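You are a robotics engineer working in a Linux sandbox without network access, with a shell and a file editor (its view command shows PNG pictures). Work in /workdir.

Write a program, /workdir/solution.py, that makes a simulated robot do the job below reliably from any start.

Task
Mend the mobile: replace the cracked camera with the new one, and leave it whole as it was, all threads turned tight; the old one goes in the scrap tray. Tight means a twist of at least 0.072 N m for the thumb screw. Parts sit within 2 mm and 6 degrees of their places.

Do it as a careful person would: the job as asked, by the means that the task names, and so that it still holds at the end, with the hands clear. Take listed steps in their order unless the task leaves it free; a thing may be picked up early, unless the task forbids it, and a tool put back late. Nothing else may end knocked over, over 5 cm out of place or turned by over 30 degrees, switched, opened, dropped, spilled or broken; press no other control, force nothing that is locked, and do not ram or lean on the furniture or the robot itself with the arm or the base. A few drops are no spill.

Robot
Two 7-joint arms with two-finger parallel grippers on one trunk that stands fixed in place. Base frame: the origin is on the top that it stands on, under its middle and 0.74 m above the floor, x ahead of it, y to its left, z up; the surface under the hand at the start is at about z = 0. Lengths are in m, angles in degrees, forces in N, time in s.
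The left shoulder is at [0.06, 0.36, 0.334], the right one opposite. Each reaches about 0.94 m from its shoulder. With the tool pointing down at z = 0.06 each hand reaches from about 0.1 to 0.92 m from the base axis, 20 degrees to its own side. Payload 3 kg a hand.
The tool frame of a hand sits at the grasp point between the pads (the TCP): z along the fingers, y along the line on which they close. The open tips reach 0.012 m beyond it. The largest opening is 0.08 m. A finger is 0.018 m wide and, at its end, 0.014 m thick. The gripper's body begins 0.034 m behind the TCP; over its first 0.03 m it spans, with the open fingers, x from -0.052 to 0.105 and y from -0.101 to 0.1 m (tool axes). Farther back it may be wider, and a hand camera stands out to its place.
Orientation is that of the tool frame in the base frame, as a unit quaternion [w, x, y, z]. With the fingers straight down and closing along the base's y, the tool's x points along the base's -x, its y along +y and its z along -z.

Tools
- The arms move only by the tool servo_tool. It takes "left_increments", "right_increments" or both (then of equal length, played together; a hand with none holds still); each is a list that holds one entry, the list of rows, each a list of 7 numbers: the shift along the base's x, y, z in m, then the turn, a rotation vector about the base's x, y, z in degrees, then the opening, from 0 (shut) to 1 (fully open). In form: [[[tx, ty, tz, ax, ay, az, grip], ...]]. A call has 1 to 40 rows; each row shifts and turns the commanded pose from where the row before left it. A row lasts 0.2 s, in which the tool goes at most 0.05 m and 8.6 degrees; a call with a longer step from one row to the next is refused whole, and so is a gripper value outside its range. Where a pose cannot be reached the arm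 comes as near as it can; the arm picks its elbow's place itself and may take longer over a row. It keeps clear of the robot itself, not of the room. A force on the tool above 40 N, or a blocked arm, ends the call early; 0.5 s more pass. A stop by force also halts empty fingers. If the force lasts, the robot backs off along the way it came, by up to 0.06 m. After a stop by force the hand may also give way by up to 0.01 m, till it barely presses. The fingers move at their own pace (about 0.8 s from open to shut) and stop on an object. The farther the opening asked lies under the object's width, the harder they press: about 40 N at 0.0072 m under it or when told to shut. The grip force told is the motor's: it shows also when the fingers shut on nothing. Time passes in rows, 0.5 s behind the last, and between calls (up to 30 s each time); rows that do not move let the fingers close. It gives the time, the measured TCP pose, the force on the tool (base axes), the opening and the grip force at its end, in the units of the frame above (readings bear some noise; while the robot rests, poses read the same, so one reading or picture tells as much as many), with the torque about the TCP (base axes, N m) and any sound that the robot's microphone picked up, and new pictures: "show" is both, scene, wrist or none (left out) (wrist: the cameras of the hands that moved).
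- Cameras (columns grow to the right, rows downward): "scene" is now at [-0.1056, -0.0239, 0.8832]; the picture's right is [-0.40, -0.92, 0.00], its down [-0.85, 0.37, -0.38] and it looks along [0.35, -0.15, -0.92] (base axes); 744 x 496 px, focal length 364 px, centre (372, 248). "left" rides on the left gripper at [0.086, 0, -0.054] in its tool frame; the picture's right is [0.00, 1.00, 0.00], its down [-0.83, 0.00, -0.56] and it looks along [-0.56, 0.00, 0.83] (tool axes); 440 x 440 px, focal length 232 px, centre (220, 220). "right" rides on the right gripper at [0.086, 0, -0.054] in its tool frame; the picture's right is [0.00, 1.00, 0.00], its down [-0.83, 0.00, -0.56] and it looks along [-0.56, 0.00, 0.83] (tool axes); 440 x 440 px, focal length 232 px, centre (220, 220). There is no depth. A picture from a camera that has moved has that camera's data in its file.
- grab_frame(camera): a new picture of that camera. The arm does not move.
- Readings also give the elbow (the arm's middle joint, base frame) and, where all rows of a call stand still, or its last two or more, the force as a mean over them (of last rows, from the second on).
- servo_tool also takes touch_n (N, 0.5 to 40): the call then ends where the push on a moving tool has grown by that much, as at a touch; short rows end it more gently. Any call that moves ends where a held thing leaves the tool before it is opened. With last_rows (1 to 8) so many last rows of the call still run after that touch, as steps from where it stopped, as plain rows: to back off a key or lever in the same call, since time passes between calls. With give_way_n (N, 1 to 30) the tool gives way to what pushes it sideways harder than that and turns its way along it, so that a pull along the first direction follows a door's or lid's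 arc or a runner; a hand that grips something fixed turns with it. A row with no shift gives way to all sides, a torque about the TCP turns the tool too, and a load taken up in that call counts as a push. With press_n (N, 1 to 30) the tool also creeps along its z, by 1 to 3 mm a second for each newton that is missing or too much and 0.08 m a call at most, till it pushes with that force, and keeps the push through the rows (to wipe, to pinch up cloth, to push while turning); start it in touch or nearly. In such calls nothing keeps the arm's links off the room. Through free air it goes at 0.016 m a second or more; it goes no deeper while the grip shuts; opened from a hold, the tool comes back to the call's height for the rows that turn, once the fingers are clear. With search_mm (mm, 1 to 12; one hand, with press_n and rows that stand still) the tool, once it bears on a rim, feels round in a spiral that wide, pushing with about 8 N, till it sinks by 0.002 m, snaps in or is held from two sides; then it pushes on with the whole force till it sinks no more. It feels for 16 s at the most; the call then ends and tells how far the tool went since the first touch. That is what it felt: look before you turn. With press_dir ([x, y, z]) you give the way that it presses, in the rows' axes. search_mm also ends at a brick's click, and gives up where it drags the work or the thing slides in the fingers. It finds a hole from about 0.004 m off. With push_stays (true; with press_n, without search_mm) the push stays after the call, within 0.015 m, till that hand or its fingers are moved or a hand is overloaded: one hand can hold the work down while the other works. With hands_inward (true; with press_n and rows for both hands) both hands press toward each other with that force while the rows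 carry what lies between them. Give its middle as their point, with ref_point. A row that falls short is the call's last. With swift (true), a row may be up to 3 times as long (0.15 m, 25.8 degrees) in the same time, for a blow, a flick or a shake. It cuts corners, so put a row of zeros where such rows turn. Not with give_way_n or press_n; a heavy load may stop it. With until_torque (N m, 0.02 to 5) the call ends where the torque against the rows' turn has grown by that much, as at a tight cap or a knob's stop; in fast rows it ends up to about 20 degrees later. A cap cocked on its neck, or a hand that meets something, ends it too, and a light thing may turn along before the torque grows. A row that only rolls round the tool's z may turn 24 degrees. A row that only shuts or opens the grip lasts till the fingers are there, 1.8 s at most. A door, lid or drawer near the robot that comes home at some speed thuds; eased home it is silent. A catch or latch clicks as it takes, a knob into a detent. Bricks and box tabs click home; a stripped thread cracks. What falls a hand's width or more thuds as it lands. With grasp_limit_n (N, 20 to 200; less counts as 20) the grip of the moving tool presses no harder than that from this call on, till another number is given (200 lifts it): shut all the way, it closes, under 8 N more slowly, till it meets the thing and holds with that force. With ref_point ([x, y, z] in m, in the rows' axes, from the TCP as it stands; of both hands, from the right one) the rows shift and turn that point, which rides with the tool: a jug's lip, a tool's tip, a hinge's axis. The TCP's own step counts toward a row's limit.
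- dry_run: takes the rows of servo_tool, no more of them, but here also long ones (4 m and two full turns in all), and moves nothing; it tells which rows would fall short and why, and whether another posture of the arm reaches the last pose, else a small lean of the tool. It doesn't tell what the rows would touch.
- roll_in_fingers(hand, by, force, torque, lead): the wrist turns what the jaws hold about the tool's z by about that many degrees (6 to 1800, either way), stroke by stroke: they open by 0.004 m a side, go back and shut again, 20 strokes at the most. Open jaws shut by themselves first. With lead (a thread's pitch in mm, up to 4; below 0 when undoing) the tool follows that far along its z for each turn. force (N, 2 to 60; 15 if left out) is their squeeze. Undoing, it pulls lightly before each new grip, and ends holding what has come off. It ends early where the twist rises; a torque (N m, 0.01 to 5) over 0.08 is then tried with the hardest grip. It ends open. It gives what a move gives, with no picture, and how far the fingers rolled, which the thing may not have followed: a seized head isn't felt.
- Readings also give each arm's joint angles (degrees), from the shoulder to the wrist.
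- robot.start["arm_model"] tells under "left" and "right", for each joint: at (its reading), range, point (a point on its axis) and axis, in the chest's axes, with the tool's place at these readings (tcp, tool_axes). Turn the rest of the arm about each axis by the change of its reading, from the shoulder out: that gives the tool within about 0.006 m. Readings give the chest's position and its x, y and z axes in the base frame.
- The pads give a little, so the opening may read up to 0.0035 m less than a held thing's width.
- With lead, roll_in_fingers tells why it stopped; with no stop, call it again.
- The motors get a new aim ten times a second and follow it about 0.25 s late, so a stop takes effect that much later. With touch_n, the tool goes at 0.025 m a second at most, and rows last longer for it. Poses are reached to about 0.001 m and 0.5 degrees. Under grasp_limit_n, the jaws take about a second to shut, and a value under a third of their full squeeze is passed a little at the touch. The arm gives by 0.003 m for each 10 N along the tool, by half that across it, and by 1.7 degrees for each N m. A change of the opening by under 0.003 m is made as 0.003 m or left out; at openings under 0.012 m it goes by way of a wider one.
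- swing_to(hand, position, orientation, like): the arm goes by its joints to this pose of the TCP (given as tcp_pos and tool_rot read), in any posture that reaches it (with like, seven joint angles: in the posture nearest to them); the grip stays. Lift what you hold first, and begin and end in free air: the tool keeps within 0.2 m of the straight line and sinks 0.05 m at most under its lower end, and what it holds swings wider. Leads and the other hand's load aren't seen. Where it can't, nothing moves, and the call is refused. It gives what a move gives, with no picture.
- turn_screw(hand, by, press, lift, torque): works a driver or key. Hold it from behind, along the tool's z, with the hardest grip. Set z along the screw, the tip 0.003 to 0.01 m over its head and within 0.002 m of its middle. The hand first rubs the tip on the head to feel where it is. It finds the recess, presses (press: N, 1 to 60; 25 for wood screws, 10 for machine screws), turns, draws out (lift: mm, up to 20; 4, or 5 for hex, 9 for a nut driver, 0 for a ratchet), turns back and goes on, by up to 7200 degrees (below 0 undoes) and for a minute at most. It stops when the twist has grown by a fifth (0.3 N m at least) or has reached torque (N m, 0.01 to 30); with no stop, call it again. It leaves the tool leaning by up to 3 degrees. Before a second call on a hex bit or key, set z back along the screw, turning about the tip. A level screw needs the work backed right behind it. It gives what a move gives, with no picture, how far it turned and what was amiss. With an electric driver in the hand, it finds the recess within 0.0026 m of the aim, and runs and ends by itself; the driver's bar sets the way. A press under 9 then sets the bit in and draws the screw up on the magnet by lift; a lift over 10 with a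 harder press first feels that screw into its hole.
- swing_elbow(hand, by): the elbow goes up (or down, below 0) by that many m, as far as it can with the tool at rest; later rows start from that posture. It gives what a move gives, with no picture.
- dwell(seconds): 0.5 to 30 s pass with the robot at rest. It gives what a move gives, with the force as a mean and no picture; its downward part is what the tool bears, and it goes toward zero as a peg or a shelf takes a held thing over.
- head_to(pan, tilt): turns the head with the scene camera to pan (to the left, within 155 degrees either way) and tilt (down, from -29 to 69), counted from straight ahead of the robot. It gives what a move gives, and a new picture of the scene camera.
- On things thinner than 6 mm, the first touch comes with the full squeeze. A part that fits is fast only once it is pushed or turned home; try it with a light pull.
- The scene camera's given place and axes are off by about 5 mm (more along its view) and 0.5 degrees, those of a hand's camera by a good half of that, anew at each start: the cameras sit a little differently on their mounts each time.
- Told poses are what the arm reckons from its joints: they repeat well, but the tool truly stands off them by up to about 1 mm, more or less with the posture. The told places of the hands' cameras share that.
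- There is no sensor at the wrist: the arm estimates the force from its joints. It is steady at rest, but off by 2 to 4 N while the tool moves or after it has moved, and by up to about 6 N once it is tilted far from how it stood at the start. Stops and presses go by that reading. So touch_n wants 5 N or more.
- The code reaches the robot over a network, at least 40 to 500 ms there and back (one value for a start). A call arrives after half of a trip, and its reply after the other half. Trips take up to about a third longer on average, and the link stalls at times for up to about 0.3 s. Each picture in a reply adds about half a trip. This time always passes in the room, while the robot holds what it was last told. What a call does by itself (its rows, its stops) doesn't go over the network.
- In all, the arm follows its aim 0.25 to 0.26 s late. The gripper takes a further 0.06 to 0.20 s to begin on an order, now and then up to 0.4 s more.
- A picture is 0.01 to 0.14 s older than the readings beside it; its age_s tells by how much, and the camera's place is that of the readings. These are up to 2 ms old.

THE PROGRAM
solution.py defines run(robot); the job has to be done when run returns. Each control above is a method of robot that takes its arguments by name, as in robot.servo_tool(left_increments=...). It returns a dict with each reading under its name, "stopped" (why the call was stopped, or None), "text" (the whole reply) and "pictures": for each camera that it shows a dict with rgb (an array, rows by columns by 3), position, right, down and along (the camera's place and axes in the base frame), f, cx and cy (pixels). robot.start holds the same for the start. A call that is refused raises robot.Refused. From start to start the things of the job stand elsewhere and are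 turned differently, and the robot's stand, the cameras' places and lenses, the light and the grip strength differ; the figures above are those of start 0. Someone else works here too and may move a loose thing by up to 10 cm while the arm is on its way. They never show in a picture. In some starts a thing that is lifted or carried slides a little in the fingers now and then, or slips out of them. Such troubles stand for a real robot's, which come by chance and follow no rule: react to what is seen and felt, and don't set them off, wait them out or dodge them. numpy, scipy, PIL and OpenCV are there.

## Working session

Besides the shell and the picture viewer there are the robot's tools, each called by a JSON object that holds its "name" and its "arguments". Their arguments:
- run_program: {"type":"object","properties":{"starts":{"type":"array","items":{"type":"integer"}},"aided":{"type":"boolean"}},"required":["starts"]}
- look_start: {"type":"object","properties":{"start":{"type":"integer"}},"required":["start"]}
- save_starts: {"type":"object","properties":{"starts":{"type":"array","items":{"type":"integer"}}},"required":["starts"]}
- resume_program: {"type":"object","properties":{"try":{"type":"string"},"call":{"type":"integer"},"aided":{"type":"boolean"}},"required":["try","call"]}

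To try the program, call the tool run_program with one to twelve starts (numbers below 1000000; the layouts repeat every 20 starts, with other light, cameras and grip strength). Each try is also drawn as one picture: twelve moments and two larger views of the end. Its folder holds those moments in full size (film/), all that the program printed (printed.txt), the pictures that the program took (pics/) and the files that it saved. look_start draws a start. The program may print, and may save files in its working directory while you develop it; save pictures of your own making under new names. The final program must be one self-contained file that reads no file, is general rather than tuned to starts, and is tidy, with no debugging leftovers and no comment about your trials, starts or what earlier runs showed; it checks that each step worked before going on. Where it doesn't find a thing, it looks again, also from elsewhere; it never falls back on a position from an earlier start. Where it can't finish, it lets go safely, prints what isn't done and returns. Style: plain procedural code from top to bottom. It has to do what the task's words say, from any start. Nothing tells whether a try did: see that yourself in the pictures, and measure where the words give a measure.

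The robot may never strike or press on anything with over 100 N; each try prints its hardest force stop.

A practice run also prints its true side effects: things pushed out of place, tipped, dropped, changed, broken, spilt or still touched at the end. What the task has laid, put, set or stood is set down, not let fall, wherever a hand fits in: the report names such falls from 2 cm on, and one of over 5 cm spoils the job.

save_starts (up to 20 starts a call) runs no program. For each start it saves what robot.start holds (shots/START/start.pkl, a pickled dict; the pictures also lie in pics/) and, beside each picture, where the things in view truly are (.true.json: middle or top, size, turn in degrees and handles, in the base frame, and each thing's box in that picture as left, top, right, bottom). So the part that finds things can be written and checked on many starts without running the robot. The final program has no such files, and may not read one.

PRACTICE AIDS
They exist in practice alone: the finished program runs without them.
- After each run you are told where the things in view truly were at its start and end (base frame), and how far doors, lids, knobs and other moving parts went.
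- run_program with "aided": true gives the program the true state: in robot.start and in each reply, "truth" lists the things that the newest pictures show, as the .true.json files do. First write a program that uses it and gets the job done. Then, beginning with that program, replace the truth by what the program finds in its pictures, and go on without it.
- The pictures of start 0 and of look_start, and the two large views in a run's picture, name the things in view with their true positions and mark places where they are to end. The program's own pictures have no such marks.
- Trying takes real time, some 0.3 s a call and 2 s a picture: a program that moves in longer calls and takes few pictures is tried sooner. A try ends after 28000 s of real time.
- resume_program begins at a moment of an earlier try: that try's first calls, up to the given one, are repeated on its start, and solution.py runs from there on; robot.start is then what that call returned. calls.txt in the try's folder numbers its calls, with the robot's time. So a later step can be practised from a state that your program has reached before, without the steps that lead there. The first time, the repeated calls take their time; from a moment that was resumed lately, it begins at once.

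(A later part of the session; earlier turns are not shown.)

```bash
cd /workdir; grep -v '^       ' runs/013_start0/printed.txt | cut -c1-190 | sed 's/stopped in row/SIR/' | awk '{print NR": "$0}' | sed -n 1,135p
```

```text
1: rise l t 0.9 [0.5219, 0.1385, 0.3268] err [ 0.1 -0.2  0. ] rot [0. 0. 0.] F [0.0, 0.1, 0.1] w 0.0801 0.1 J [19, -6, 6, 126, 1, 60, 25] 
2: go l t 3.0 [0.4197, 0.3601, 0.2798] err [-0.3  0.1 -0.2] rot [-0.23 -0.11  0.11] F [0.8, -1.0, -0.9] w 0.0801 0.1 J [8, -30, -8, 156, -5, 54, 4] 
3: rise r t 4.0 [0.5079, -0.3144, 0.2869] err [ 0.  -0.1  0. ] rot [-0.11 -0.    0.  ] F [0.2, 0.3, 0.1] w 0.0801 0.1 J [2, -14, 4, 141, 1, 53, 5] 
4: go r t 5.3 [0.4199, -0.3301, 0.2798] err [-0.1 -0.1 -0.2] rot [ 0.   -0.23  0.23] F [1.6, -0.6, -0.4] w 0.0801 0.1 J [2, -30, 3, 156, 2, 53, 3] 
5: go l t 9.4 [0.295, 0.0797, 0.2198] err [ 0.  -0.3 -0.2] rot [ 0.23 -0.11  0.23] F [-1.2, -0.9, -0.7] w 0.0801 0.0 J [29, -23, 23, 160, 12, 43, 41] 
6: look high l t 10.6 [0.2954, 0.0799, 0.2199] err [ 0.4 -0.1 -0.1] rot [0.   0.   0.23] F [-1.5, -1.0, -0.7] w 0.0801 0.1 J [29, -23, 22, 160, 13, 43, 41] 
7: go l t 12.8 [0.2953, -0.0205, 0.0903] err [ 0.3 -0.5  0.3] rot [0.23 0.   0.23] F [0.5, 0.0, -0.6] w 0.0801 0.1 J [29, 13, 26, 147, -16, 22, 70] 
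8: look calib l t 14.0 [0.2953, -0.0202, 0.0902] err [ 0.3 -0.2  0.2] rot [0.   0.   0.23] F [0.5, 0.0, -0.8] w 0.0801 0.1 J [29, 13, 26, 147, -16, 22, 70] 
9: go l t 17.6 [0.2957, -0.0206, 0.0902] err [ 0.7 -0.6  0.2] rot [ 0.   -0.16 -0.32] F [-0.4, -0.4, -0.3] w 0.0801 0.0 J [13, 16, 41, 146, -28, 24, -12] 
10: look calib l t 18.8 [0.2958, -0.0206, 0.0903] err [ 0.8 -0.6  0.3] rot [ 0.   -0.16 -0.08] F [-0.6, -0.3, -0.4] w 0.0801 0.0 J [13, 16, 41, 146, -28, 24, -12] 
11: go l t 20.9 [0.2964, -0.0204, 0.0899] err [ 1.4 -0.4 -0.1] rot [-0.11 -0.23 -0.46] F [-0.6, 0.0, -1.3] w 0.0801 0.2 J [-4, 24, 55, 144, -44, 28, -91] 
12: look calib l t 22.2 [0.296, -0.0207, 0.0899] err [ 1.  -0.7 -0.1] rot [-0.11 -0.23 -0.11] F [-1.0, 0.0, -1.3] w 0.0801 0.0 J [-4, 24, 55, 144, -44, 29, -91] 
13: go l t 23.9 [0.2959, -0.0205, 0.0898] err [ 0.9 -0.5 -0.2] rot [-0.27 -0.24 -0.41] F [-0.6, -1.5, 0.6] w 0.0801 0.0 J [-13, 31, 64, 143, -55, 35, -144] 
14: look calib l t 25.2 [0.2956, -0.0206, 0.0899] err [ 0.6 -0.6 -0.1] rot [-0.11 -0.2   0.1 ] F [-0.6, -1.8, 0.6] w 0.0801 0.1 J [-13, 31, 64, 143, -55, 35, -143] 
15: rise l t 26.8 [0.2952, -0.0206, 0.1603] err [ 0.2 -0.6  0.3] rot [-0.1   0.06 -0.  ] F [-1.2, -1.6, -2.0] w 0.0801 0.1 J [-32, 27, 86, 145, -42, 41, -152] 
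16: go l t 33.5 [0.422, 0.3609, 0.2796] err [ 2.   0.9 -0.4] rot [ 0.   -0.11  0.  ] F [-1.1, -1.8, 0.2] w 0.0801 0.1 J [-135, 40, 136, 154, -31, 60, 25] 
17: go r t 35.8 [0.2944, -0.1204, 0.2199] err [-0.6 -0.4 -0.1] rot [-0.11 -0.11  0.23] F [0.7, -1.1, -0.7] w 0.0801 0.1 J [22, -30, 27, 164, 19, 45, 32] 
18: look high r t 37.1 [0.2942, -0.1205, 0.2199] err [-0.8 -0.5 -0.1] rot [ 0.   -0.11  0.23] F [0.8, -1.1, -0.9] w 0.0801 0.1 J [22, -30, 27, 164, 19, 45, 32] 
19: go r t 39.3 [0.2949, -0.0198, 0.0899] err [-0.1  0.2 -0.1] rot [-0.34  0.11  0.  ] F [0.6, -0.7, 0.4] w 0.0801 0.1 J [17, 10, 35, 153, -18, 20, 68] 
20: look calib r t 40.5 [0.2949, -0.0198, 0.0896] err [-0.1  0.2 -0.4] rot [-0.11  0.11  0.11] F [0.5, -0.8, 0.2] w 0.0801 0.0 J [17, 10, 35, 153, -18, 20, 68] 
21: go r t 44.0 [0.2949, -0.0201, 0.0896] err [-0.1 -0.1 -0.4] rot [-0.16 -0.32  0.  ] F [-0.5, 1.5, -0.3] w 0.0801 0.0 J [1, 14, 49, 152, -30, 21, -13] 
22: look calib r t 45.3 [0.2948, -0.0201, 0.0896] err [-0.2 -0.1 -0.4] rot [-0.16 -0.32 -0.16] F [-0.5, 1.6, -0.4] w 0.0801 0.1 J [1, 14, 49, 152, -30, 21, -13] 
23: go r t 47.2 [0.2942, -0.0195, 0.0899] err [-0.8  0.5 -0.1] rot [0.11 0.23 0.34] F [0.4, -0.4, -1.3] w 0.0801 0.1 J [-18, 24, 65, 150, -49, 28, -90] 
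24: look calib r t 48.5 [0.2942, -0.0198, 0.0898] err [-0.8  0.2 -0.2] rot [ 0.11  0.34 -0.23] F [0.4, -0.2, -1.3] w 0.0801 0.0 J [-18, 24, 64, 150, -49, 28, -90] 
25: go r t 50.2 [0.2941, -0.0203, 0.0897] err [-0.9 -0.3 -0.3] rot [-0.26 -0.02  0.26] F [-0.5, 0.4, -0.8] w 0.0801 0.1 J [-25, 33, 71, 148, -61, 36, -142] 
26: look calib r t 51.5 [0.2941, -0.0202, 0.0897] err [-0.9 -0.2 -0.3] rot [-0.26 -0.02 -0.16] F [-0.8, 0.2, -0.4] w 0.0801 0.1 J [-25, 33, 71, 148, -61, 36, -142] 
27: go r t 59.0 [0.2947, 0.0344, 0.0737] err [-0.3 -1.1 -1.3] rot [-0.25 -0.21 -0.21] F [0.2, -1.3, -0.2] w 0.0245 0.1 J [32, 18, 24, 144, -21, 21, 85] 
28: look screw r t 60.3 [0.2945, 0.0344, 0.0737] err [-0.5 -1.1 -1.3] rot [-0.13 -0.22  0.13] F [0.2, -1.2, -0.3] w 0.0245 0.0 J [32, 18, 24, 144, -21, 21, 85] 
29: rise r t 62.0 [0.2941, 0.0344, 0.0445] err [-0.9 -1.1 -1. ] rot [-0.13 -0.22  0.02] F [-0.9, -1.3, 1.5] w 0.0245 0.0 J [35, 23, 20, 143, -26, 18, 89] 
30: look screw low r t 63.3 [0.2941, 0.0342, 0.0446] err [-0.9 -1.3 -0.9] rot [-0.13 -0.22  0.13] F [-0.7, -1.2, 1.5] w 0.0245 0.1 J [35, 23, 20, 143, -26, 18, 88] 
31: undo r t 69.4 [0.2944, 0.034, 0.0446] err [-0.6 -1.5 -1.3] rot [ 0.12  0.1  -0.44] F [1.0, 0.6, -1.1] w 0.0241 0.0 J [34, 23, 20, 143, -26, 17, 89] 
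32: undo r t 75.2 [0.2947, 0.0337, 0.0447] err [-0.3 -1.8 -1.7] rot [ 0.22 -0.13 -0.33] F [-0.1, 0.3, -0.3] w 0.0241 0.1 J [34, 23, 20, 143, -26, 17, 89] 
33: undo r t 81.2 [0.2944, 0.0347, 0.0445] err [-0.6 -0.8 -2.3] rot [ 0.24  0.09 -0.67] F [0.1, -0.1, -0.3] w 0.0241 0.1 J [33, 23, 21, 143, -27, 18, 90] 
34: undo r t 87.1 [0.2941, 0.0344, 0.0445] err [-0.9 -1.1 -2.8] rot [ 0.02  0.23 -0.21] F [1.7, 0.2, -0.9] w 0.0241 0.1 J [33, 23, 22, 143, -27, 18, 89] 
35: undo r t 93.1 [0.2945, 0.0342, 0.0445] err [-0.5 -1.3 -3.2] rot [ 0.12  0.1  -0.55] F [1.3, -0.1, -1.1] w 0.0241 0.1 J [32, 23, 22, 143, -28, 18, 90] 
36: undo r t 99.0 [0.295, 0.0344, 0.0445] err [ 0.  -1.1 -3.6] rot [-0.02 -0.23 -0.55] F [0.1, 1.0, 0.0] w 0.0241 0.0 J [32, 23, 22, 142, -30, 18, 91] 
37: undo r t 105.0 [0.2947, 0.0341, 0.0446] err [-0.3 -1.4 -4. ] rot [ 0.11 -0.01 -0.55] F [1.1, -0.2, -0.9] w 0.0241 0.0 J [31, 23, 23, 142, -29, 18, 91] 
38: undo r t 111.0 [0.2945, 0.0342, 0.0446] err [-0.5 -1.3 -4.4] rot [ 0.11 -0.01 -0.55] F [0.4, 0.5, -0.5] w 0.0241 0.1 J [32, 23, 22, 143, -29, 18, 91] 
39: undo r t 116.9 [0.2946, 0.0346, 0.0446] err [-0.4 -0.9 -4.8] rot [-0.46  0.04 -0.44] F [-0.1, -0.5, 0.6] w 0.0241 0.1 J [30, 24, 24, 142, -30, 19, 92] 
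40: undo r t 122.9 [0.2948, 0.0342, 0.0445] err [-0.2 -1.3 -4.9] rot [-0.12 -0.1  -0.55] F [0.7, -1.2, 0.2] w 0.0245 0.0 J [30, 24, 24, 142, -31, 19, 92] 
41: undo r t 128.9 [0.295, 0.0344, 0.0446] err [ 0.  -1.1 -4.8] rot [ 0.12  0.1  -0.33] F [0.5, 0.0, -1.6] w 0.0245 0.1 J [30, 24, 24, 142, -30, 18, 91] 
42: go r t 129.8 [0.2946, 0.0346, 0.0448] err [-0.4 -0.9 -4.6] rot [0.   0.11 0.23] F [1.5, -0.2, -0.1] w 0.0245 0.1 J [28, 24, 26, 142, -33, 19, 83] 
43: look screw undone r t 131.1 [0.2946, 0.0346, 0.0447] err [-0.4 -0.9 -4.7] rot [0.   0.11 0.  ] F [1.5, -0.1, -0.1] w 0.0245 0.0 J [28, 24, 26, 142, -32, 19, 83] 
44: grip r t 133.0 [0.2944, 0.0347, 0.0448] err [-0.6 -0.8 -4.6] rot [0.   0.11 0.  ] F [1.4, -0.3, -0.2] w 0.0143 21.5 J [28, 24, 26, 142, -32, 19, 83] 
45: look screw gripped r t 134.3 [0.2944, 0.0347, 0.0448] err [-0.6 -0.8 -4.6] rot [0.   0.11 0.11] F [1.4, -0.3, -0.2] w 0.0143 21.5 J [28, 24, 26, 142, -32, 19, 83] 
46: rise r t 136.2 [0.294, 0.034, 0.0589] err [-1.  -1.5 -5.1] rot [0.   0.11 0.11] F [1.2, -0.2, -2.1] w 0.0143 20.7 J [26, 22, 28, 143, -30, 20, 81] 
47: look screw lifted r t 137.5 [0.2942, 0.0341, 0.0589] err [-0.8 -1.4 -5.1] rot [0.   0.11 0.11] F [1.1, -0.3, -2.2] w 0.0143 21.5 J [26, 22, 28, 143, -30, 20, 81] 
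48: go r t 139.6 [0.39, 0.1485, 0.0586] err [-0.5 -1.5 -5.4] rot [0. 0. 0.] F [0.4, -0.8, -1.6] w 0.0143 21.8 J [30, 38, 27, 113, -29, 36, 76] 
49: look over rest r t 140.8 [0.3901, 0.1485, 0.0587] err [-0.4 -1.5 -5.3] rot [0. 0. 0.] F [0.3, -0.8, -1.6] w 0.0143 21.2 J [30, 38, 27, 113, -29, 36, 76] 
50: rise r t 142.6 [0.3902, 0.1487, 0.0364] err [-0.3 -1.3 -5.6] rot [0.   0.   0.11] F [0.8, 0.1, 1.4] w 0.0143 21.1 J [31, 41, 25, 112, -30, 34, 77] 
51: look over rest low r t 143.9 [0.3902, 0.1486, 0.0366] err [-0.3 -1.4 -5.4] rot [0. 0. 0.] F [0.9, 0.1, 1.4] w 0.0143 21.2 J [31, 41, 25, 112, -30, 34, 77] 
52: rise r t 148.1 [0.3906, 0.149, 0.0273] err [ 0.1 -1.   0. ] rot [0. 0. 0.] F [-0.4, -0.5, 2.7] w 0.0143 21.7 J [32, 42, 25, 111, -31, 33, 77] SIR 15 (right hand): the force on the
53: grip r t 149.3 [0.3906, 0.149, 0.0273] err [ 0.1 -1.   0. ] rot [0. 0. 0.] F [0.1, -0.4, 1.0] w 0.0245 0.2 J [32, 42, 25, 111, -31, 33, 77] 
54: look parked r t 150.5 [0.3906, 0.149, 0.0273] err [ 0.1 -1.   0. ] rot [0. 0. 0.] F [0.0, -0.2, 0.6] w 0.0245 0.1 J [32, 42, 25, 111, -31, 33, 77] 
55: rise r t 152.3 [0.3899, 0.1483, 0.0746] err [-0.6 -1.7 -0.4] rot [0. 0. 0.] F [0.8, -0.4, -2.1] w 0.0245 0.0 J [30, 36, 28, 113, -27, 37, 75] 
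56: look rest r t 153.6 [0.3898, 0.1485, 0.0745] err [-0.7 -1.5 -0.5] rot [0. 0. 0.] F [0.9, -0.4, -2.0] w 0.0245 0.0 J [30, 36, 28, 113, -27, 37, 75] 
57: go r t 156.1 [0.2945, -0.078, 0.0747] err [-0.5 -2.5 -0.3] rot [ 0.1  -0.12  0.13] F [1.3, 1.6, -0.8] w 0.0245 0.2 J [15, 8, 31, 161, -18, 13, 73] 
58: look screw r t 157.4 [0.2952, -0.0774, 0.075] err [ 0.2 -1.9  0. ] rot [-0.12 -0.1   0.13] F [1.1, 1.3, -1.1] w 0.0245 0.1 J [15, 8, 31, 161, -18, 13, 73] 
59: rise r t 159.1 [0.2956, -0.0767, 0.0454] err [ 0.6 -1.2 -0.1] rot [-0.13 -0.22  0.24] F [-0.2, -0.7, -0.4] w 0.0245 0.0 J [21, 15, 21, 158, -35, 10, 86] 
60: look screw low r t 160.4 [0.2956, -0.0768, 0.0455] err [ 0.6 -1.3  0. ] rot [-0.12 -0.1   0.24] F [-0.2, -0.6, -0.2] w 0.0245 0.0 J [21, 15, 21, 158, -34, 10, 85] 
61: undo r t 166.4 [0.2947, -0.0769, 0.0453] err [-0.3 -1.4 -0.6] rot [-0.1   0.12 -0.44] F [0.2, -0.6, -0.5] w 0.0241 0.2 J [21, 15, 22, 158, -34, 10, 86] 
62: undo r t 172.3 [0.2952, -0.0767, 0.0456] err [ 0.2 -1.2 -0.8] rot [-0.23  0.02 -0.55] F [0.8, -1.0, -0.6] w 0.0241 0.0 J [20, 15, 22, 158, -35, 10, 86] 
63: undo r t 178.1 [0.2952, -0.077, 0.0452] err [ 0.2 -1.5 -1.6] rot [-0.09  0.24 -0.44] F [0.2, 0.0, -1.4] w 0.0241 0.1 J [20, 15, 22, 158, -34, 10, 85] 
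64: undo r t 184.1 [0.2949, -0.0773, 0.0451] err [-0.1 -1.8 -2.1] rot [-0.09  0.24 -0.44] F [0.9, -0.8, -0.3] w 0.0241 0.0 J [19, 15, 23, 158, -35, 10, 86] 
65: undo r t 190.2 [0.2948, -0.0769, 0.0455] err [-0.2 -1.4 -2.2] rot [ 0.    0.   -0.44] F [0.8, -0.2, -0.6] w 0.0241 0.0 J [19, 15, 23, 158, -36, 10, 87] 
66: undo r t 196.6 [0.2952, -0.0769, 0.0452] err [ 0.2 -1.4 -2.9] rot [-0.09  0.24 -0.44] F [1.2, -1.0, -0.4] w 0.0241 0.2 J [20, 15, 22, 158, -34, 10, 86] 
67: undo r t 202.5 [0.2949, -0.0768, 0.0455] err [-0.1 -1.3 -3.1] rot [ 0.01  0.11 -0.21] F [1.0, 0.2, -1.2] w 0.0241 0.0 J [18, 15, 23, 158, -36, 10, 87] 
68: undo r t 208.5 [0.2948, -0.0771, 0.0455] err [-0.2 -1.6 -3.5] rot [ 0.13  0.22 -0.55] F [-0.4, -0.9, -1.1] w 0.0241 0.1 J [17, 15, 24, 158, -37, 10, 87] 
69: undo r t 214.5 [0.2955, -0.0768, 0.0458] err [ 0.5 -1.3 -3.6] rot [-0.1   0.12 -0.55] F [1.2, 0.1, 0.2] w 0.0241 0.0 J [17, 15, 24, 158, -37, 10, 88] 
70: undo r t 220.2 [0.2953, -0.0767, 0.0456] err [ 0.3 -1.2 -3.8] rot [ 0.01  0.11 -0.55] F [1.4, -0.3, -0.5] w 0.0241 0.0 J [17, 15, 24, 158, -37, 10, 88] 
71: undo r t 226.2 [0.2955, -0.0769, 0.0459] err [ 0.5 -1.4 -3.5] rot [-0.1   0.12 -0.55] F [-1.0, -0.7, -1.9] w 0.0241 0.1 J [16, 16, 26, 158, -38, 11, 89] 
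72: go r t 227.2 [0.2951, -0.0767, 0.0456] err [ 0.1 -1.2 -3.8] rot [-0.11  0.11  0.11] F [0.0, -0.3, -0.7] w 0.0241 0.0 J [14, 16, 27, 157, -41, 11, 80] 
73: look screw undone r t 228.4 [0.2951, -0.0767, 0.0456] err [ 0.1 -1.2 -3.8] rot [-0.11  0.11 -0.11] F [-0.1, -0.4, -0.7] w 0.0241 0.1 J [14, 16, 27, 157, -41, 11, 80] 
74: grip r t 230.2 [0.295, -0.0766, 0.0456] err [ 0.  -1.1 -3.8] rot [-0.11  0.11 -0.11] F [-0.2, -0.4, -0.8] w 0.0143 21.7 J [14, 16, 27, 157, -41, 11, 80] 
75: look screw gripped r t 231.4 [0.295, -0.0766, 0.0456] err [ 0.  -1.1 -3.8] rot [-0.11  0.11 -0.11] F [-0.1, -0.6, -0.7] w 0.0143 21.5 J [14, 16, 27, 157, -41, 11, 80] 
76: rise r t 233.4 [0.2953, -0.0771, 0.0602] err [ 0.3 -1.6 -3.8] rot [-0.11  0.11 -0.11] F [0.5, 0.7, -2.5] w 0.0143 21.9 J [9, 13, 33, 159, -34, 13, 75] 
77: look screw lifted r t 234.6 [0.2952, -0.077, 0.0601] err [ 0.2 -1.5 -3.9] rot [-0.11  0.11 -0.11] F [0.4, 0.7, -2.5] w 0.0143 21.1 J [9, 13, 33, 159, -34, 13, 75] 
78: go r t 237.0 [0.39, 0.1085, 0.0602] err [-0.5 -1.5 -3.8] rot [-0.11  0.11 -0.11] F [-0.3, -0.7, 0.2] w 0.0143 21.6 J [22, 36, 31, 120, -33, 34, 77] 
79: look over rest r t 238.2 [0.3899, 0.1081, 0.0601] err [-0.6 -1.9 -3.9] rot [-0.11  0.   -0.11] F [0.1, -0.6, -0.3] w 0.0143 20.7 J [22, 36, 31, 120, -33, 33, 77] 
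80: rise r t 240.0 [0.3901, 0.1088, 0.0381] err [-0.4 -1.2 -3.9] rot [-0.11  0.   -0.11] F [0.1, 0.1, 1.3] w 0.0143 22.0 J [24, 38, 29, 119, -35, 32, 78] 
81: look over rest low r t 241.2 [0.3901, 0.1087, 0.0383] err [-0.4 -1.3 -3.7] rot [-0.11  0.   -0.11] F [0.1, 0.1, 1.4] w 0.0143 21.4 J [24, 38, 29, 119, -35, 32, 78] 
82: rise r t 244.8 [0.3902, 0.1093, 0.0314] err [-0.3 -0.7  0. ] rot [-0.11  0.   -0.11] F [0.5, 0.4, 2.4] w 0.0143 21.6 J [25, 39, 28, 118, -35, 31, 79] SIR 12 (right hand): the forc
83: grip r t 245.9 [0.3905, 0.1082, 0.0313] err [ 0.  -1.8 -0.1] rot [-0.11  0.   -0.11] F [0.3, 0.8, 1.2] w 0.0241 0.0 J [25, 39, 28, 118, -35, 31, 79] 
84: look parked r t 247.2 [0.3904, 0.1082, 0.0313] err [-0.1 -1.8 -0.1] rot [-0.11  0.   -0.11] F [0.2, 0.9, 1.0] w 0.0241 0.0 J [25, 39, 28, 118, -35, 31, 79] 
85: rise r t 249.0 [0.3904, 0.1087, 0.0744] err [-0.1 -1.3 -0.6] rot [-0.11  0.   -0.11] F [-0.2, -0.6, -1.2] w 0.0241 0.0 J [22, 34, 32, 120, -31, 34, 76] 
86: look rest r t 250.2 [0.3904, 0.1087, 0.0746] err [-0.1 -1.3 -0.4] rot [-0.11  0.   -0.11] F [-0.2, -0.7, -1.1] w 0.0241 0.1 J [22, 34, 32, 120, -31, 34, 76] 
87: go r t 253.8 [0.2939, -0.0213, 0.0748] err [-1.1 -1.3 -0.2] rot [ 0.16 -0.    0.  ] F [1.8, 0.7, -0.8] w 0.0798 0.0 J [-7, 21, 53, 150, -46, 23, -2] 
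88: look cover r t 255.1 [0.2939, -0.0213, 0.0748] err [-1.1 -1.3 -0.2] rot [ 0.16 -0.    0.  ] F [1.9, 0.6, -0.9] w 0.0798 0.1 J [-7, 21, 53, 150, -46, 23, -2] 
89: rise r t 257.2 [0.2939, -0.0209, 0.0298] err [-1.1 -0.9 -1.2] rot [0.08 0.08 0.  ] F [0.3, -0.2, 1.2] w 0.0798 0.0 J [4, 28, 40, 146, -60, 21, 8] 
90: look cover low r t 258.4 [0.2941, -0.0209, 0.0301] err [-0.9 -0.9 -0.9] rot [ 0.16 -0.    0.  ] F [0.5, -0.2, 1.3] w 0.0798 0.0 J [4, 28, 40, 146, -59, 20, 8] 
91: grip r t 260.8 [0.2941, -0.021, 0.03] err [-0.9 -1.  -1. ] rot [ 0.16 -0.    0.  ] F [0.5, -0.2, 1.3] w 0.0574 22.9 J [4, 28, 40, 146, -59, 20, 8] 
92: look cover gripped r t 262.1 [0.2941, -0.021, 0.03] err [-0.9 -1.  -1. ] rot [ 0.16 -0.    0.  ] F [0.3, -0.3, 1.4] w 0.0574 23.4 J [4, 28, 40, 146, -59, 20, 8] 
93: rise r t 264.4 [0.294, -0.0214, 0.0543] err [-1.  -1.4 -0.7] rot [ 0.16 -0.    0.  ] F [-0.4, 0.0, -2.8] w 0.0574 23.2 J [-1, 24, 46, 149, -52, 22, 3] 
94: look cover lifted r t 265.7 [0.294, -0.0213, 0.0542] err [-1.  -1.3 -0.8] rot [ 0.16 -0.    0.  ] F [-0.5, 0.0, -2.8] w 0.0574 23.1 J [-1, 24, 46, 149, -52, 22, 3] 
95: go r t 268.2 [0.2839, 0.1938, 0.0545] err [-1.1 -1.2 -0.5] rot [ 0.16 -0.    0.  ] F [0.8, -1.0, -0.6] w 0.0574 22.9 J [24, 46, 44, 113, -49, 42, 9] 
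96: look cover carried r t 269.4 [0.2839, 0.1936, 0.0544] err [-1.1 -1.4 -0.6] rot [ 0.16 -0.   -0.16] F [0.8, -1.1, -0.8] w 0.0574 23.8 J [24, 46, 44, 113, -49, 42, 9] 
97: rise r t 271.2 [0.2844, 0.1939, 0.0275] err [-0.6 -1.1 -0.5] rot [ 0.16 -0.    0.  ] F [0.8, -0.6, 1.4] w 0.0574 22.6 J [26, 49, 42, 111, -51, 40, 10] 
98: rise r t 274.4 [0.284, 0.1941, 0.0208] err [-1.  -0.9  0. ] rot [ 0.16 -0.    0.  ] F [0.4, -0.4, 0.8] w 0.0574 22.7 J [27, 50, 41, 111, -51, 40, 10] SIR 11 (right hand): the forc
99: grip r t 275.8 [0.284, 0.1941, 0.0208] err [-1.  -0.9  0. ] rot [ 0.16 -0.    0.  ] F [0.7, -0.6, 0.7] w 0.0801 0.1 J [27, 50, 41, 111, -52, 40, 10] 
100: rise r t 277.1 [0.2842, 0.1933, 0.0753] err [-0.8 -1.7  0.3] rot [ 0.16 -0.   -0.16] F [-1.4, 0.3, -2.5] w 0.0801 0.1 J [23, 44, 46, 114, -46, 43, 7] 
101: look cover parked r t 278.4 [0.284, 0.1935, 0.075] err [-1.  -1.5  0. ] rot [ 0.16 -0.   -0.16] F [-1.4, 0.4, -2.3] w 0.0801 0.0 J [23, 44, 46, 114, -46, 43, 7] 
102: rise r t 280.1 [0.2838, 0.193, 0.1596] err [-1.2 -2.  -0.4] rot [ 0.16 -0.   -0.16] F [0.4, -0.1, -0.9] w 0.0801 0.0 J [17, 35, 54, 115, -37, 49, 2] 
103: go r t 283.8 [0.418, -0.3314, 0.2809] err [-2.  -1.4  0.9] rot [0.23 0.11 0.  ] F [0.5, 1.4, -0.9] w 0.0801 0.0 J [-31, -36, 35, 155, 24, 58, -14] 
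104: go l t 287.0 [0.2968, -0.052, 0.12] err [ 1.8  1.3 -0. ] rot [ 0.    0.   -0.16] F [-0.6, -0.2, -0.3] w 0.0322 0.0 J [-78, -14, 141, 142, 18, 29, -43] 
105: rise l t 288.4 [0.297, -0.052, 0.0754] err [2.  1.3 0.4] rot [ 0.    0.   -0.16] F [-0.4, -0.9, -0.4] w 0.0322 0.2 J [-81, -22, 145, 140, 31, 25, -52] 
106: look open l t 289.6 [0.2968, -0.052, 0.0751] err [1.8 1.3 0.1] rot [ 0.    0.   -0.16] F [-0.4, -1.0, -0.4] w 0.0322 0.0 J [-81, -22, 145, 140, 31, 24, -52] 
107: rise l t 291.2 [0.297, -0.0526, 0.0497] err [ 2.   0.7 -0.3] rot [-0.08 -0.08 -0.16] F [0.0, 0.6, 0.5] w 0.0322 0.0 J [-81, -27, 147, 138, 39, 23, -58] 
108: look open low l t 292.5 [0.2969, -0.0525, 0.0499] err [ 1.9  0.8 -0.1] rot [-0.08 -0.08 -0.16] F [-0.1, 0.4, 0.4] w 0.0322 0.1 J [-81, -27, 147, 138, 39, 23, -58] 
109: rise l t 294.1 [0.2967, -0.0523, 0.0317] err [1.7 1.  0.2] rot [ 0.    0.   -0.16] F [0.9, 0.0, -1.2] w 0.0322 0.0 J [-81, -31, 148, 137, 45, 23, -62] 
110: look old low l t 295.4 [0.297, -0.0523, 0.0314] err [ 2.   1.  -0.1] rot [ 0.    0.   -0.16] F [0.7, -1.6, 0.3] w 0.0322 0.1 J [-81, -31, 148, 137, 45, 23, -62] 
111: grip l t 297.6 [0.2967, -0.0523, 0.0315] err [1.7 1.  0. ] rot [ 0.    0.   -0.16] F [1.1, -1.4, -0.7] w 0.0171 22.9 J [-81, -31, 148, 137, 45, 23, -62] 
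112: look old gripped l t 298.8 [0.2967, -0.0523, 0.0315] err [1.7 1.  0. ] rot [ 0.    0.   -0.16] F [1.0, -1.4, -0.8] w 0.0171 22.6 J [-81, -31, 148, 137, 45, 23, -62] 
113: rise l t 301.0 [0.297, -0.0518, 0.0475] err [ 2.   1.5 -0.5] rot [ 0.    0.   -0.16] F [-0.5, -0.5, -2.2] w 0.0171 23.4 J [-78, -28, 145, 138, 42, 24, -60] 
114: look old lifted l t 302.3 [0.2971, -0.052, 0.0475] err [ 2.1  1.3 -0.5] rot [ 0.    0.   -0.16] F [-0.5, -0.5, -2.3] w 0.0171 22.6 J [-78, -28, 145, 138, 42, 24, -60] 
115: rise l t 303.6 [0.297, -0.0526, 0.0602] err [2.  0.7 0.2] rot [ 0.    0.   -0.16] F [1.1, -1.1, -2.9] w 0.0171 23.3 J [-76, -26, 142, 139, 40, 25, -59] 
116: go l t 306.0 [0.262, -0.2217, 0.0597] err [ 9.  34.3 -0.3] rot [ 0.11 -0.04 -7.72] F [0.6, -1.1, -0.5] w 0.0171 22.9 J [-80, -40, 151, 110, 31, 38, -2] 
117: look tray l t 307.3 [0.2624, -0.2213, 0.0599] err [ 9.4 34.7 -0.1] rot [ 0.11 -0.04 -7.72] F [0.6, -1.1, -0.4] w 0.0171 22.8 J [-80, -40, 151, 110, 31, 38, -2] 
118: go l t 308.6 [0.2624, -0.2213, 0.0598] err [ 9.4 34.7 -0.2] rot [ 0.11 -0.04 -7.72] F [0.5, -1.2, -0.5] w 0.0171 23.5 J [-80, -40, 151, 110, 31, 38, -2] 
119: rise l t 310.0 [0.2622, -0.2222, 0.0398] err [ 9.2 33.8  7.8] rot [ 0.34 -0.39 -7.46] F [-3.6, 3.2, 16.3] w 0.0171 23.3 J [-77, -45, 148, 109, 37, 38, -5] 
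120: rise l t 311.7 [0.2629, -0.2223, 0.0404] err [ 9.9 33.7  0. ] rot [ 0.12 -0.3  -7.36] F [-0.7, 0.1, 2.4] w 0.0171 22.7 J [-75, -46, 145, 109, 41, 39, -7] SIR 5 (left hand): the fo
121: grip l t 312.9 [0.2616, -0.2222, 0.0404] err [ 8.6 33.8  0. ] rot [ 0.06 -0.15 -7.82] F [-2.2, -1.1, 2.5] w 0.0318 0.0 J [-75, -46, 145, 109, 41, 39, -8] 
122: rise l t 314.8 [0.2617, -0.2209, 0.0829] err [ 8.7 35.1 -7.1] rot [ 0.06 -0.15 -7.72] F [0.2, -0.8, -2.0] w 0.0322 0.1 J [-87, -35, 158, 112, 21, 37, 5] 
123: look scrapped l t 316.0 [0.2616, -0.221, 0.0828] err [ 8.6 35.  -7.2] rot [ 0.06 -0.15 -7.72] F [0.2, -0.9, -1.9] w 0.0322 0.1 J [-87, -35, 158, 112, 21, 37, 5] 
124: rise l t 317.4 [0.2616, -0.2211, 0.0828] err [  8.6  34.9 -77.2] rot [ 0.06 -0.15 -7.72] F [0.2, -0.8, -1.8] w 0.0322 0.1 J [-87, -35, 158, 112, 21, 37, 5] 
125: go l t 322.3 [0.4292, 0.3929, 0.2032] err [  9.2  32.9 -76.8] rot [ 0.23 -0.23 -7.8 ] F [-0.1, -2.4, -1.0] w 0.0322 0.1 J [-124, 39, 114, 157, -47, 52, 21] 
126: go r t 326.8 [0.1908, 0.0348, 0.1206] err [-1.2 -1.2  0.6] rot [-0.29 -0.14  0.08] F [0.1, -2.2, -0.3] w 0.036 0.0 J [10, 6, 60, 153, -13, 25, -61] 
127: look cube high r t 328.1 [0.1908, 0.0345, 0.1206] err [-1.2 -1.5  0.6] rot [-0.18 -0.18 -0.07] F [-0.1, -2.0, -0.4] w 0.036 0.2 J [10, 6, 60, 153, -13, 25, -61] 
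128: go r t 329.6 [0.1903, 0.035, 0.0602] err [-1.7 -1.   0.2] rot [-0.18 -0.18 -0.07] F [0.0, -0.1, -0.5] w 0.036 0.0 J [25, 20, 39, 150, -40, 19, -41] 
129: look cube r t 330.9 [0.1904, 0.0348, 0.0607] err [-1.6 -1.2  0.7] rot [-0.18 -0.18 -0.07] F [0.1, -0.1, -0.5] w 0.036 0.1 J [25, 20, 39, 150, -40, 19, -41] 
130: go r t 332.3 [0.1904, 0.0339, 0.0455] err [-1.6 -2.1  0.5] rot [-0.29 -0.14 -0.07] F [0.6, -0.7, -0.4] w 0.036 0.0 J [28, 22, 35, 149, -45, 18, -37] 
131: look cube low r t 333.6 [0.1899, 0.0338, 0.0453] err [-2.1 -2.2  0.3] rot [-0.18 -0.18 -0.07] F [0.6, -1.0, -0.4] w 0.036 0.1 J [28, 22, 35, 149, -45, 18, -37] 
132: rise r t 335.3 [0.1901, 0.0342, 0.023] err [-1.9 -1.8  0.5] rot [-0.18 -0.18 -0.07] F [1.1, -0.9, -0.2] w 0.036 0.0 J [33, 26, 29, 146, -51, 16, -32] 
133: look cube between r t 336.6 [0.1902, 0.034, 0.0231] err [-1.8 -2.   0.6] rot [-0.18 -0.18 -0.07] F [0.9, -0.9, -0.1] w 0.036 0.0 J [33, 26, 29, 147, -51, 16, -32] 
134: grip r t 338.7 [0.1902, 0.0339, 0.0231] err [-1.8 -2.1  0.6] rot [-0.18 -0.18 -0.07] F [1.1, -0.9, -0.2] w 0.0171 23.7 J [33, 26, 29, 147, -51, 16, -32] 
135: look cube gripped r t 340.0 [0.1902, 0.034, 0.0231] err [-1.8 -2.   0.6] rot [-0.18 -0.18 -0.07] F [1.2, -0.8, -0.2] w 0.0171 23.8 J [33, 26, 29, 147, -51, 16, -32] 
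```

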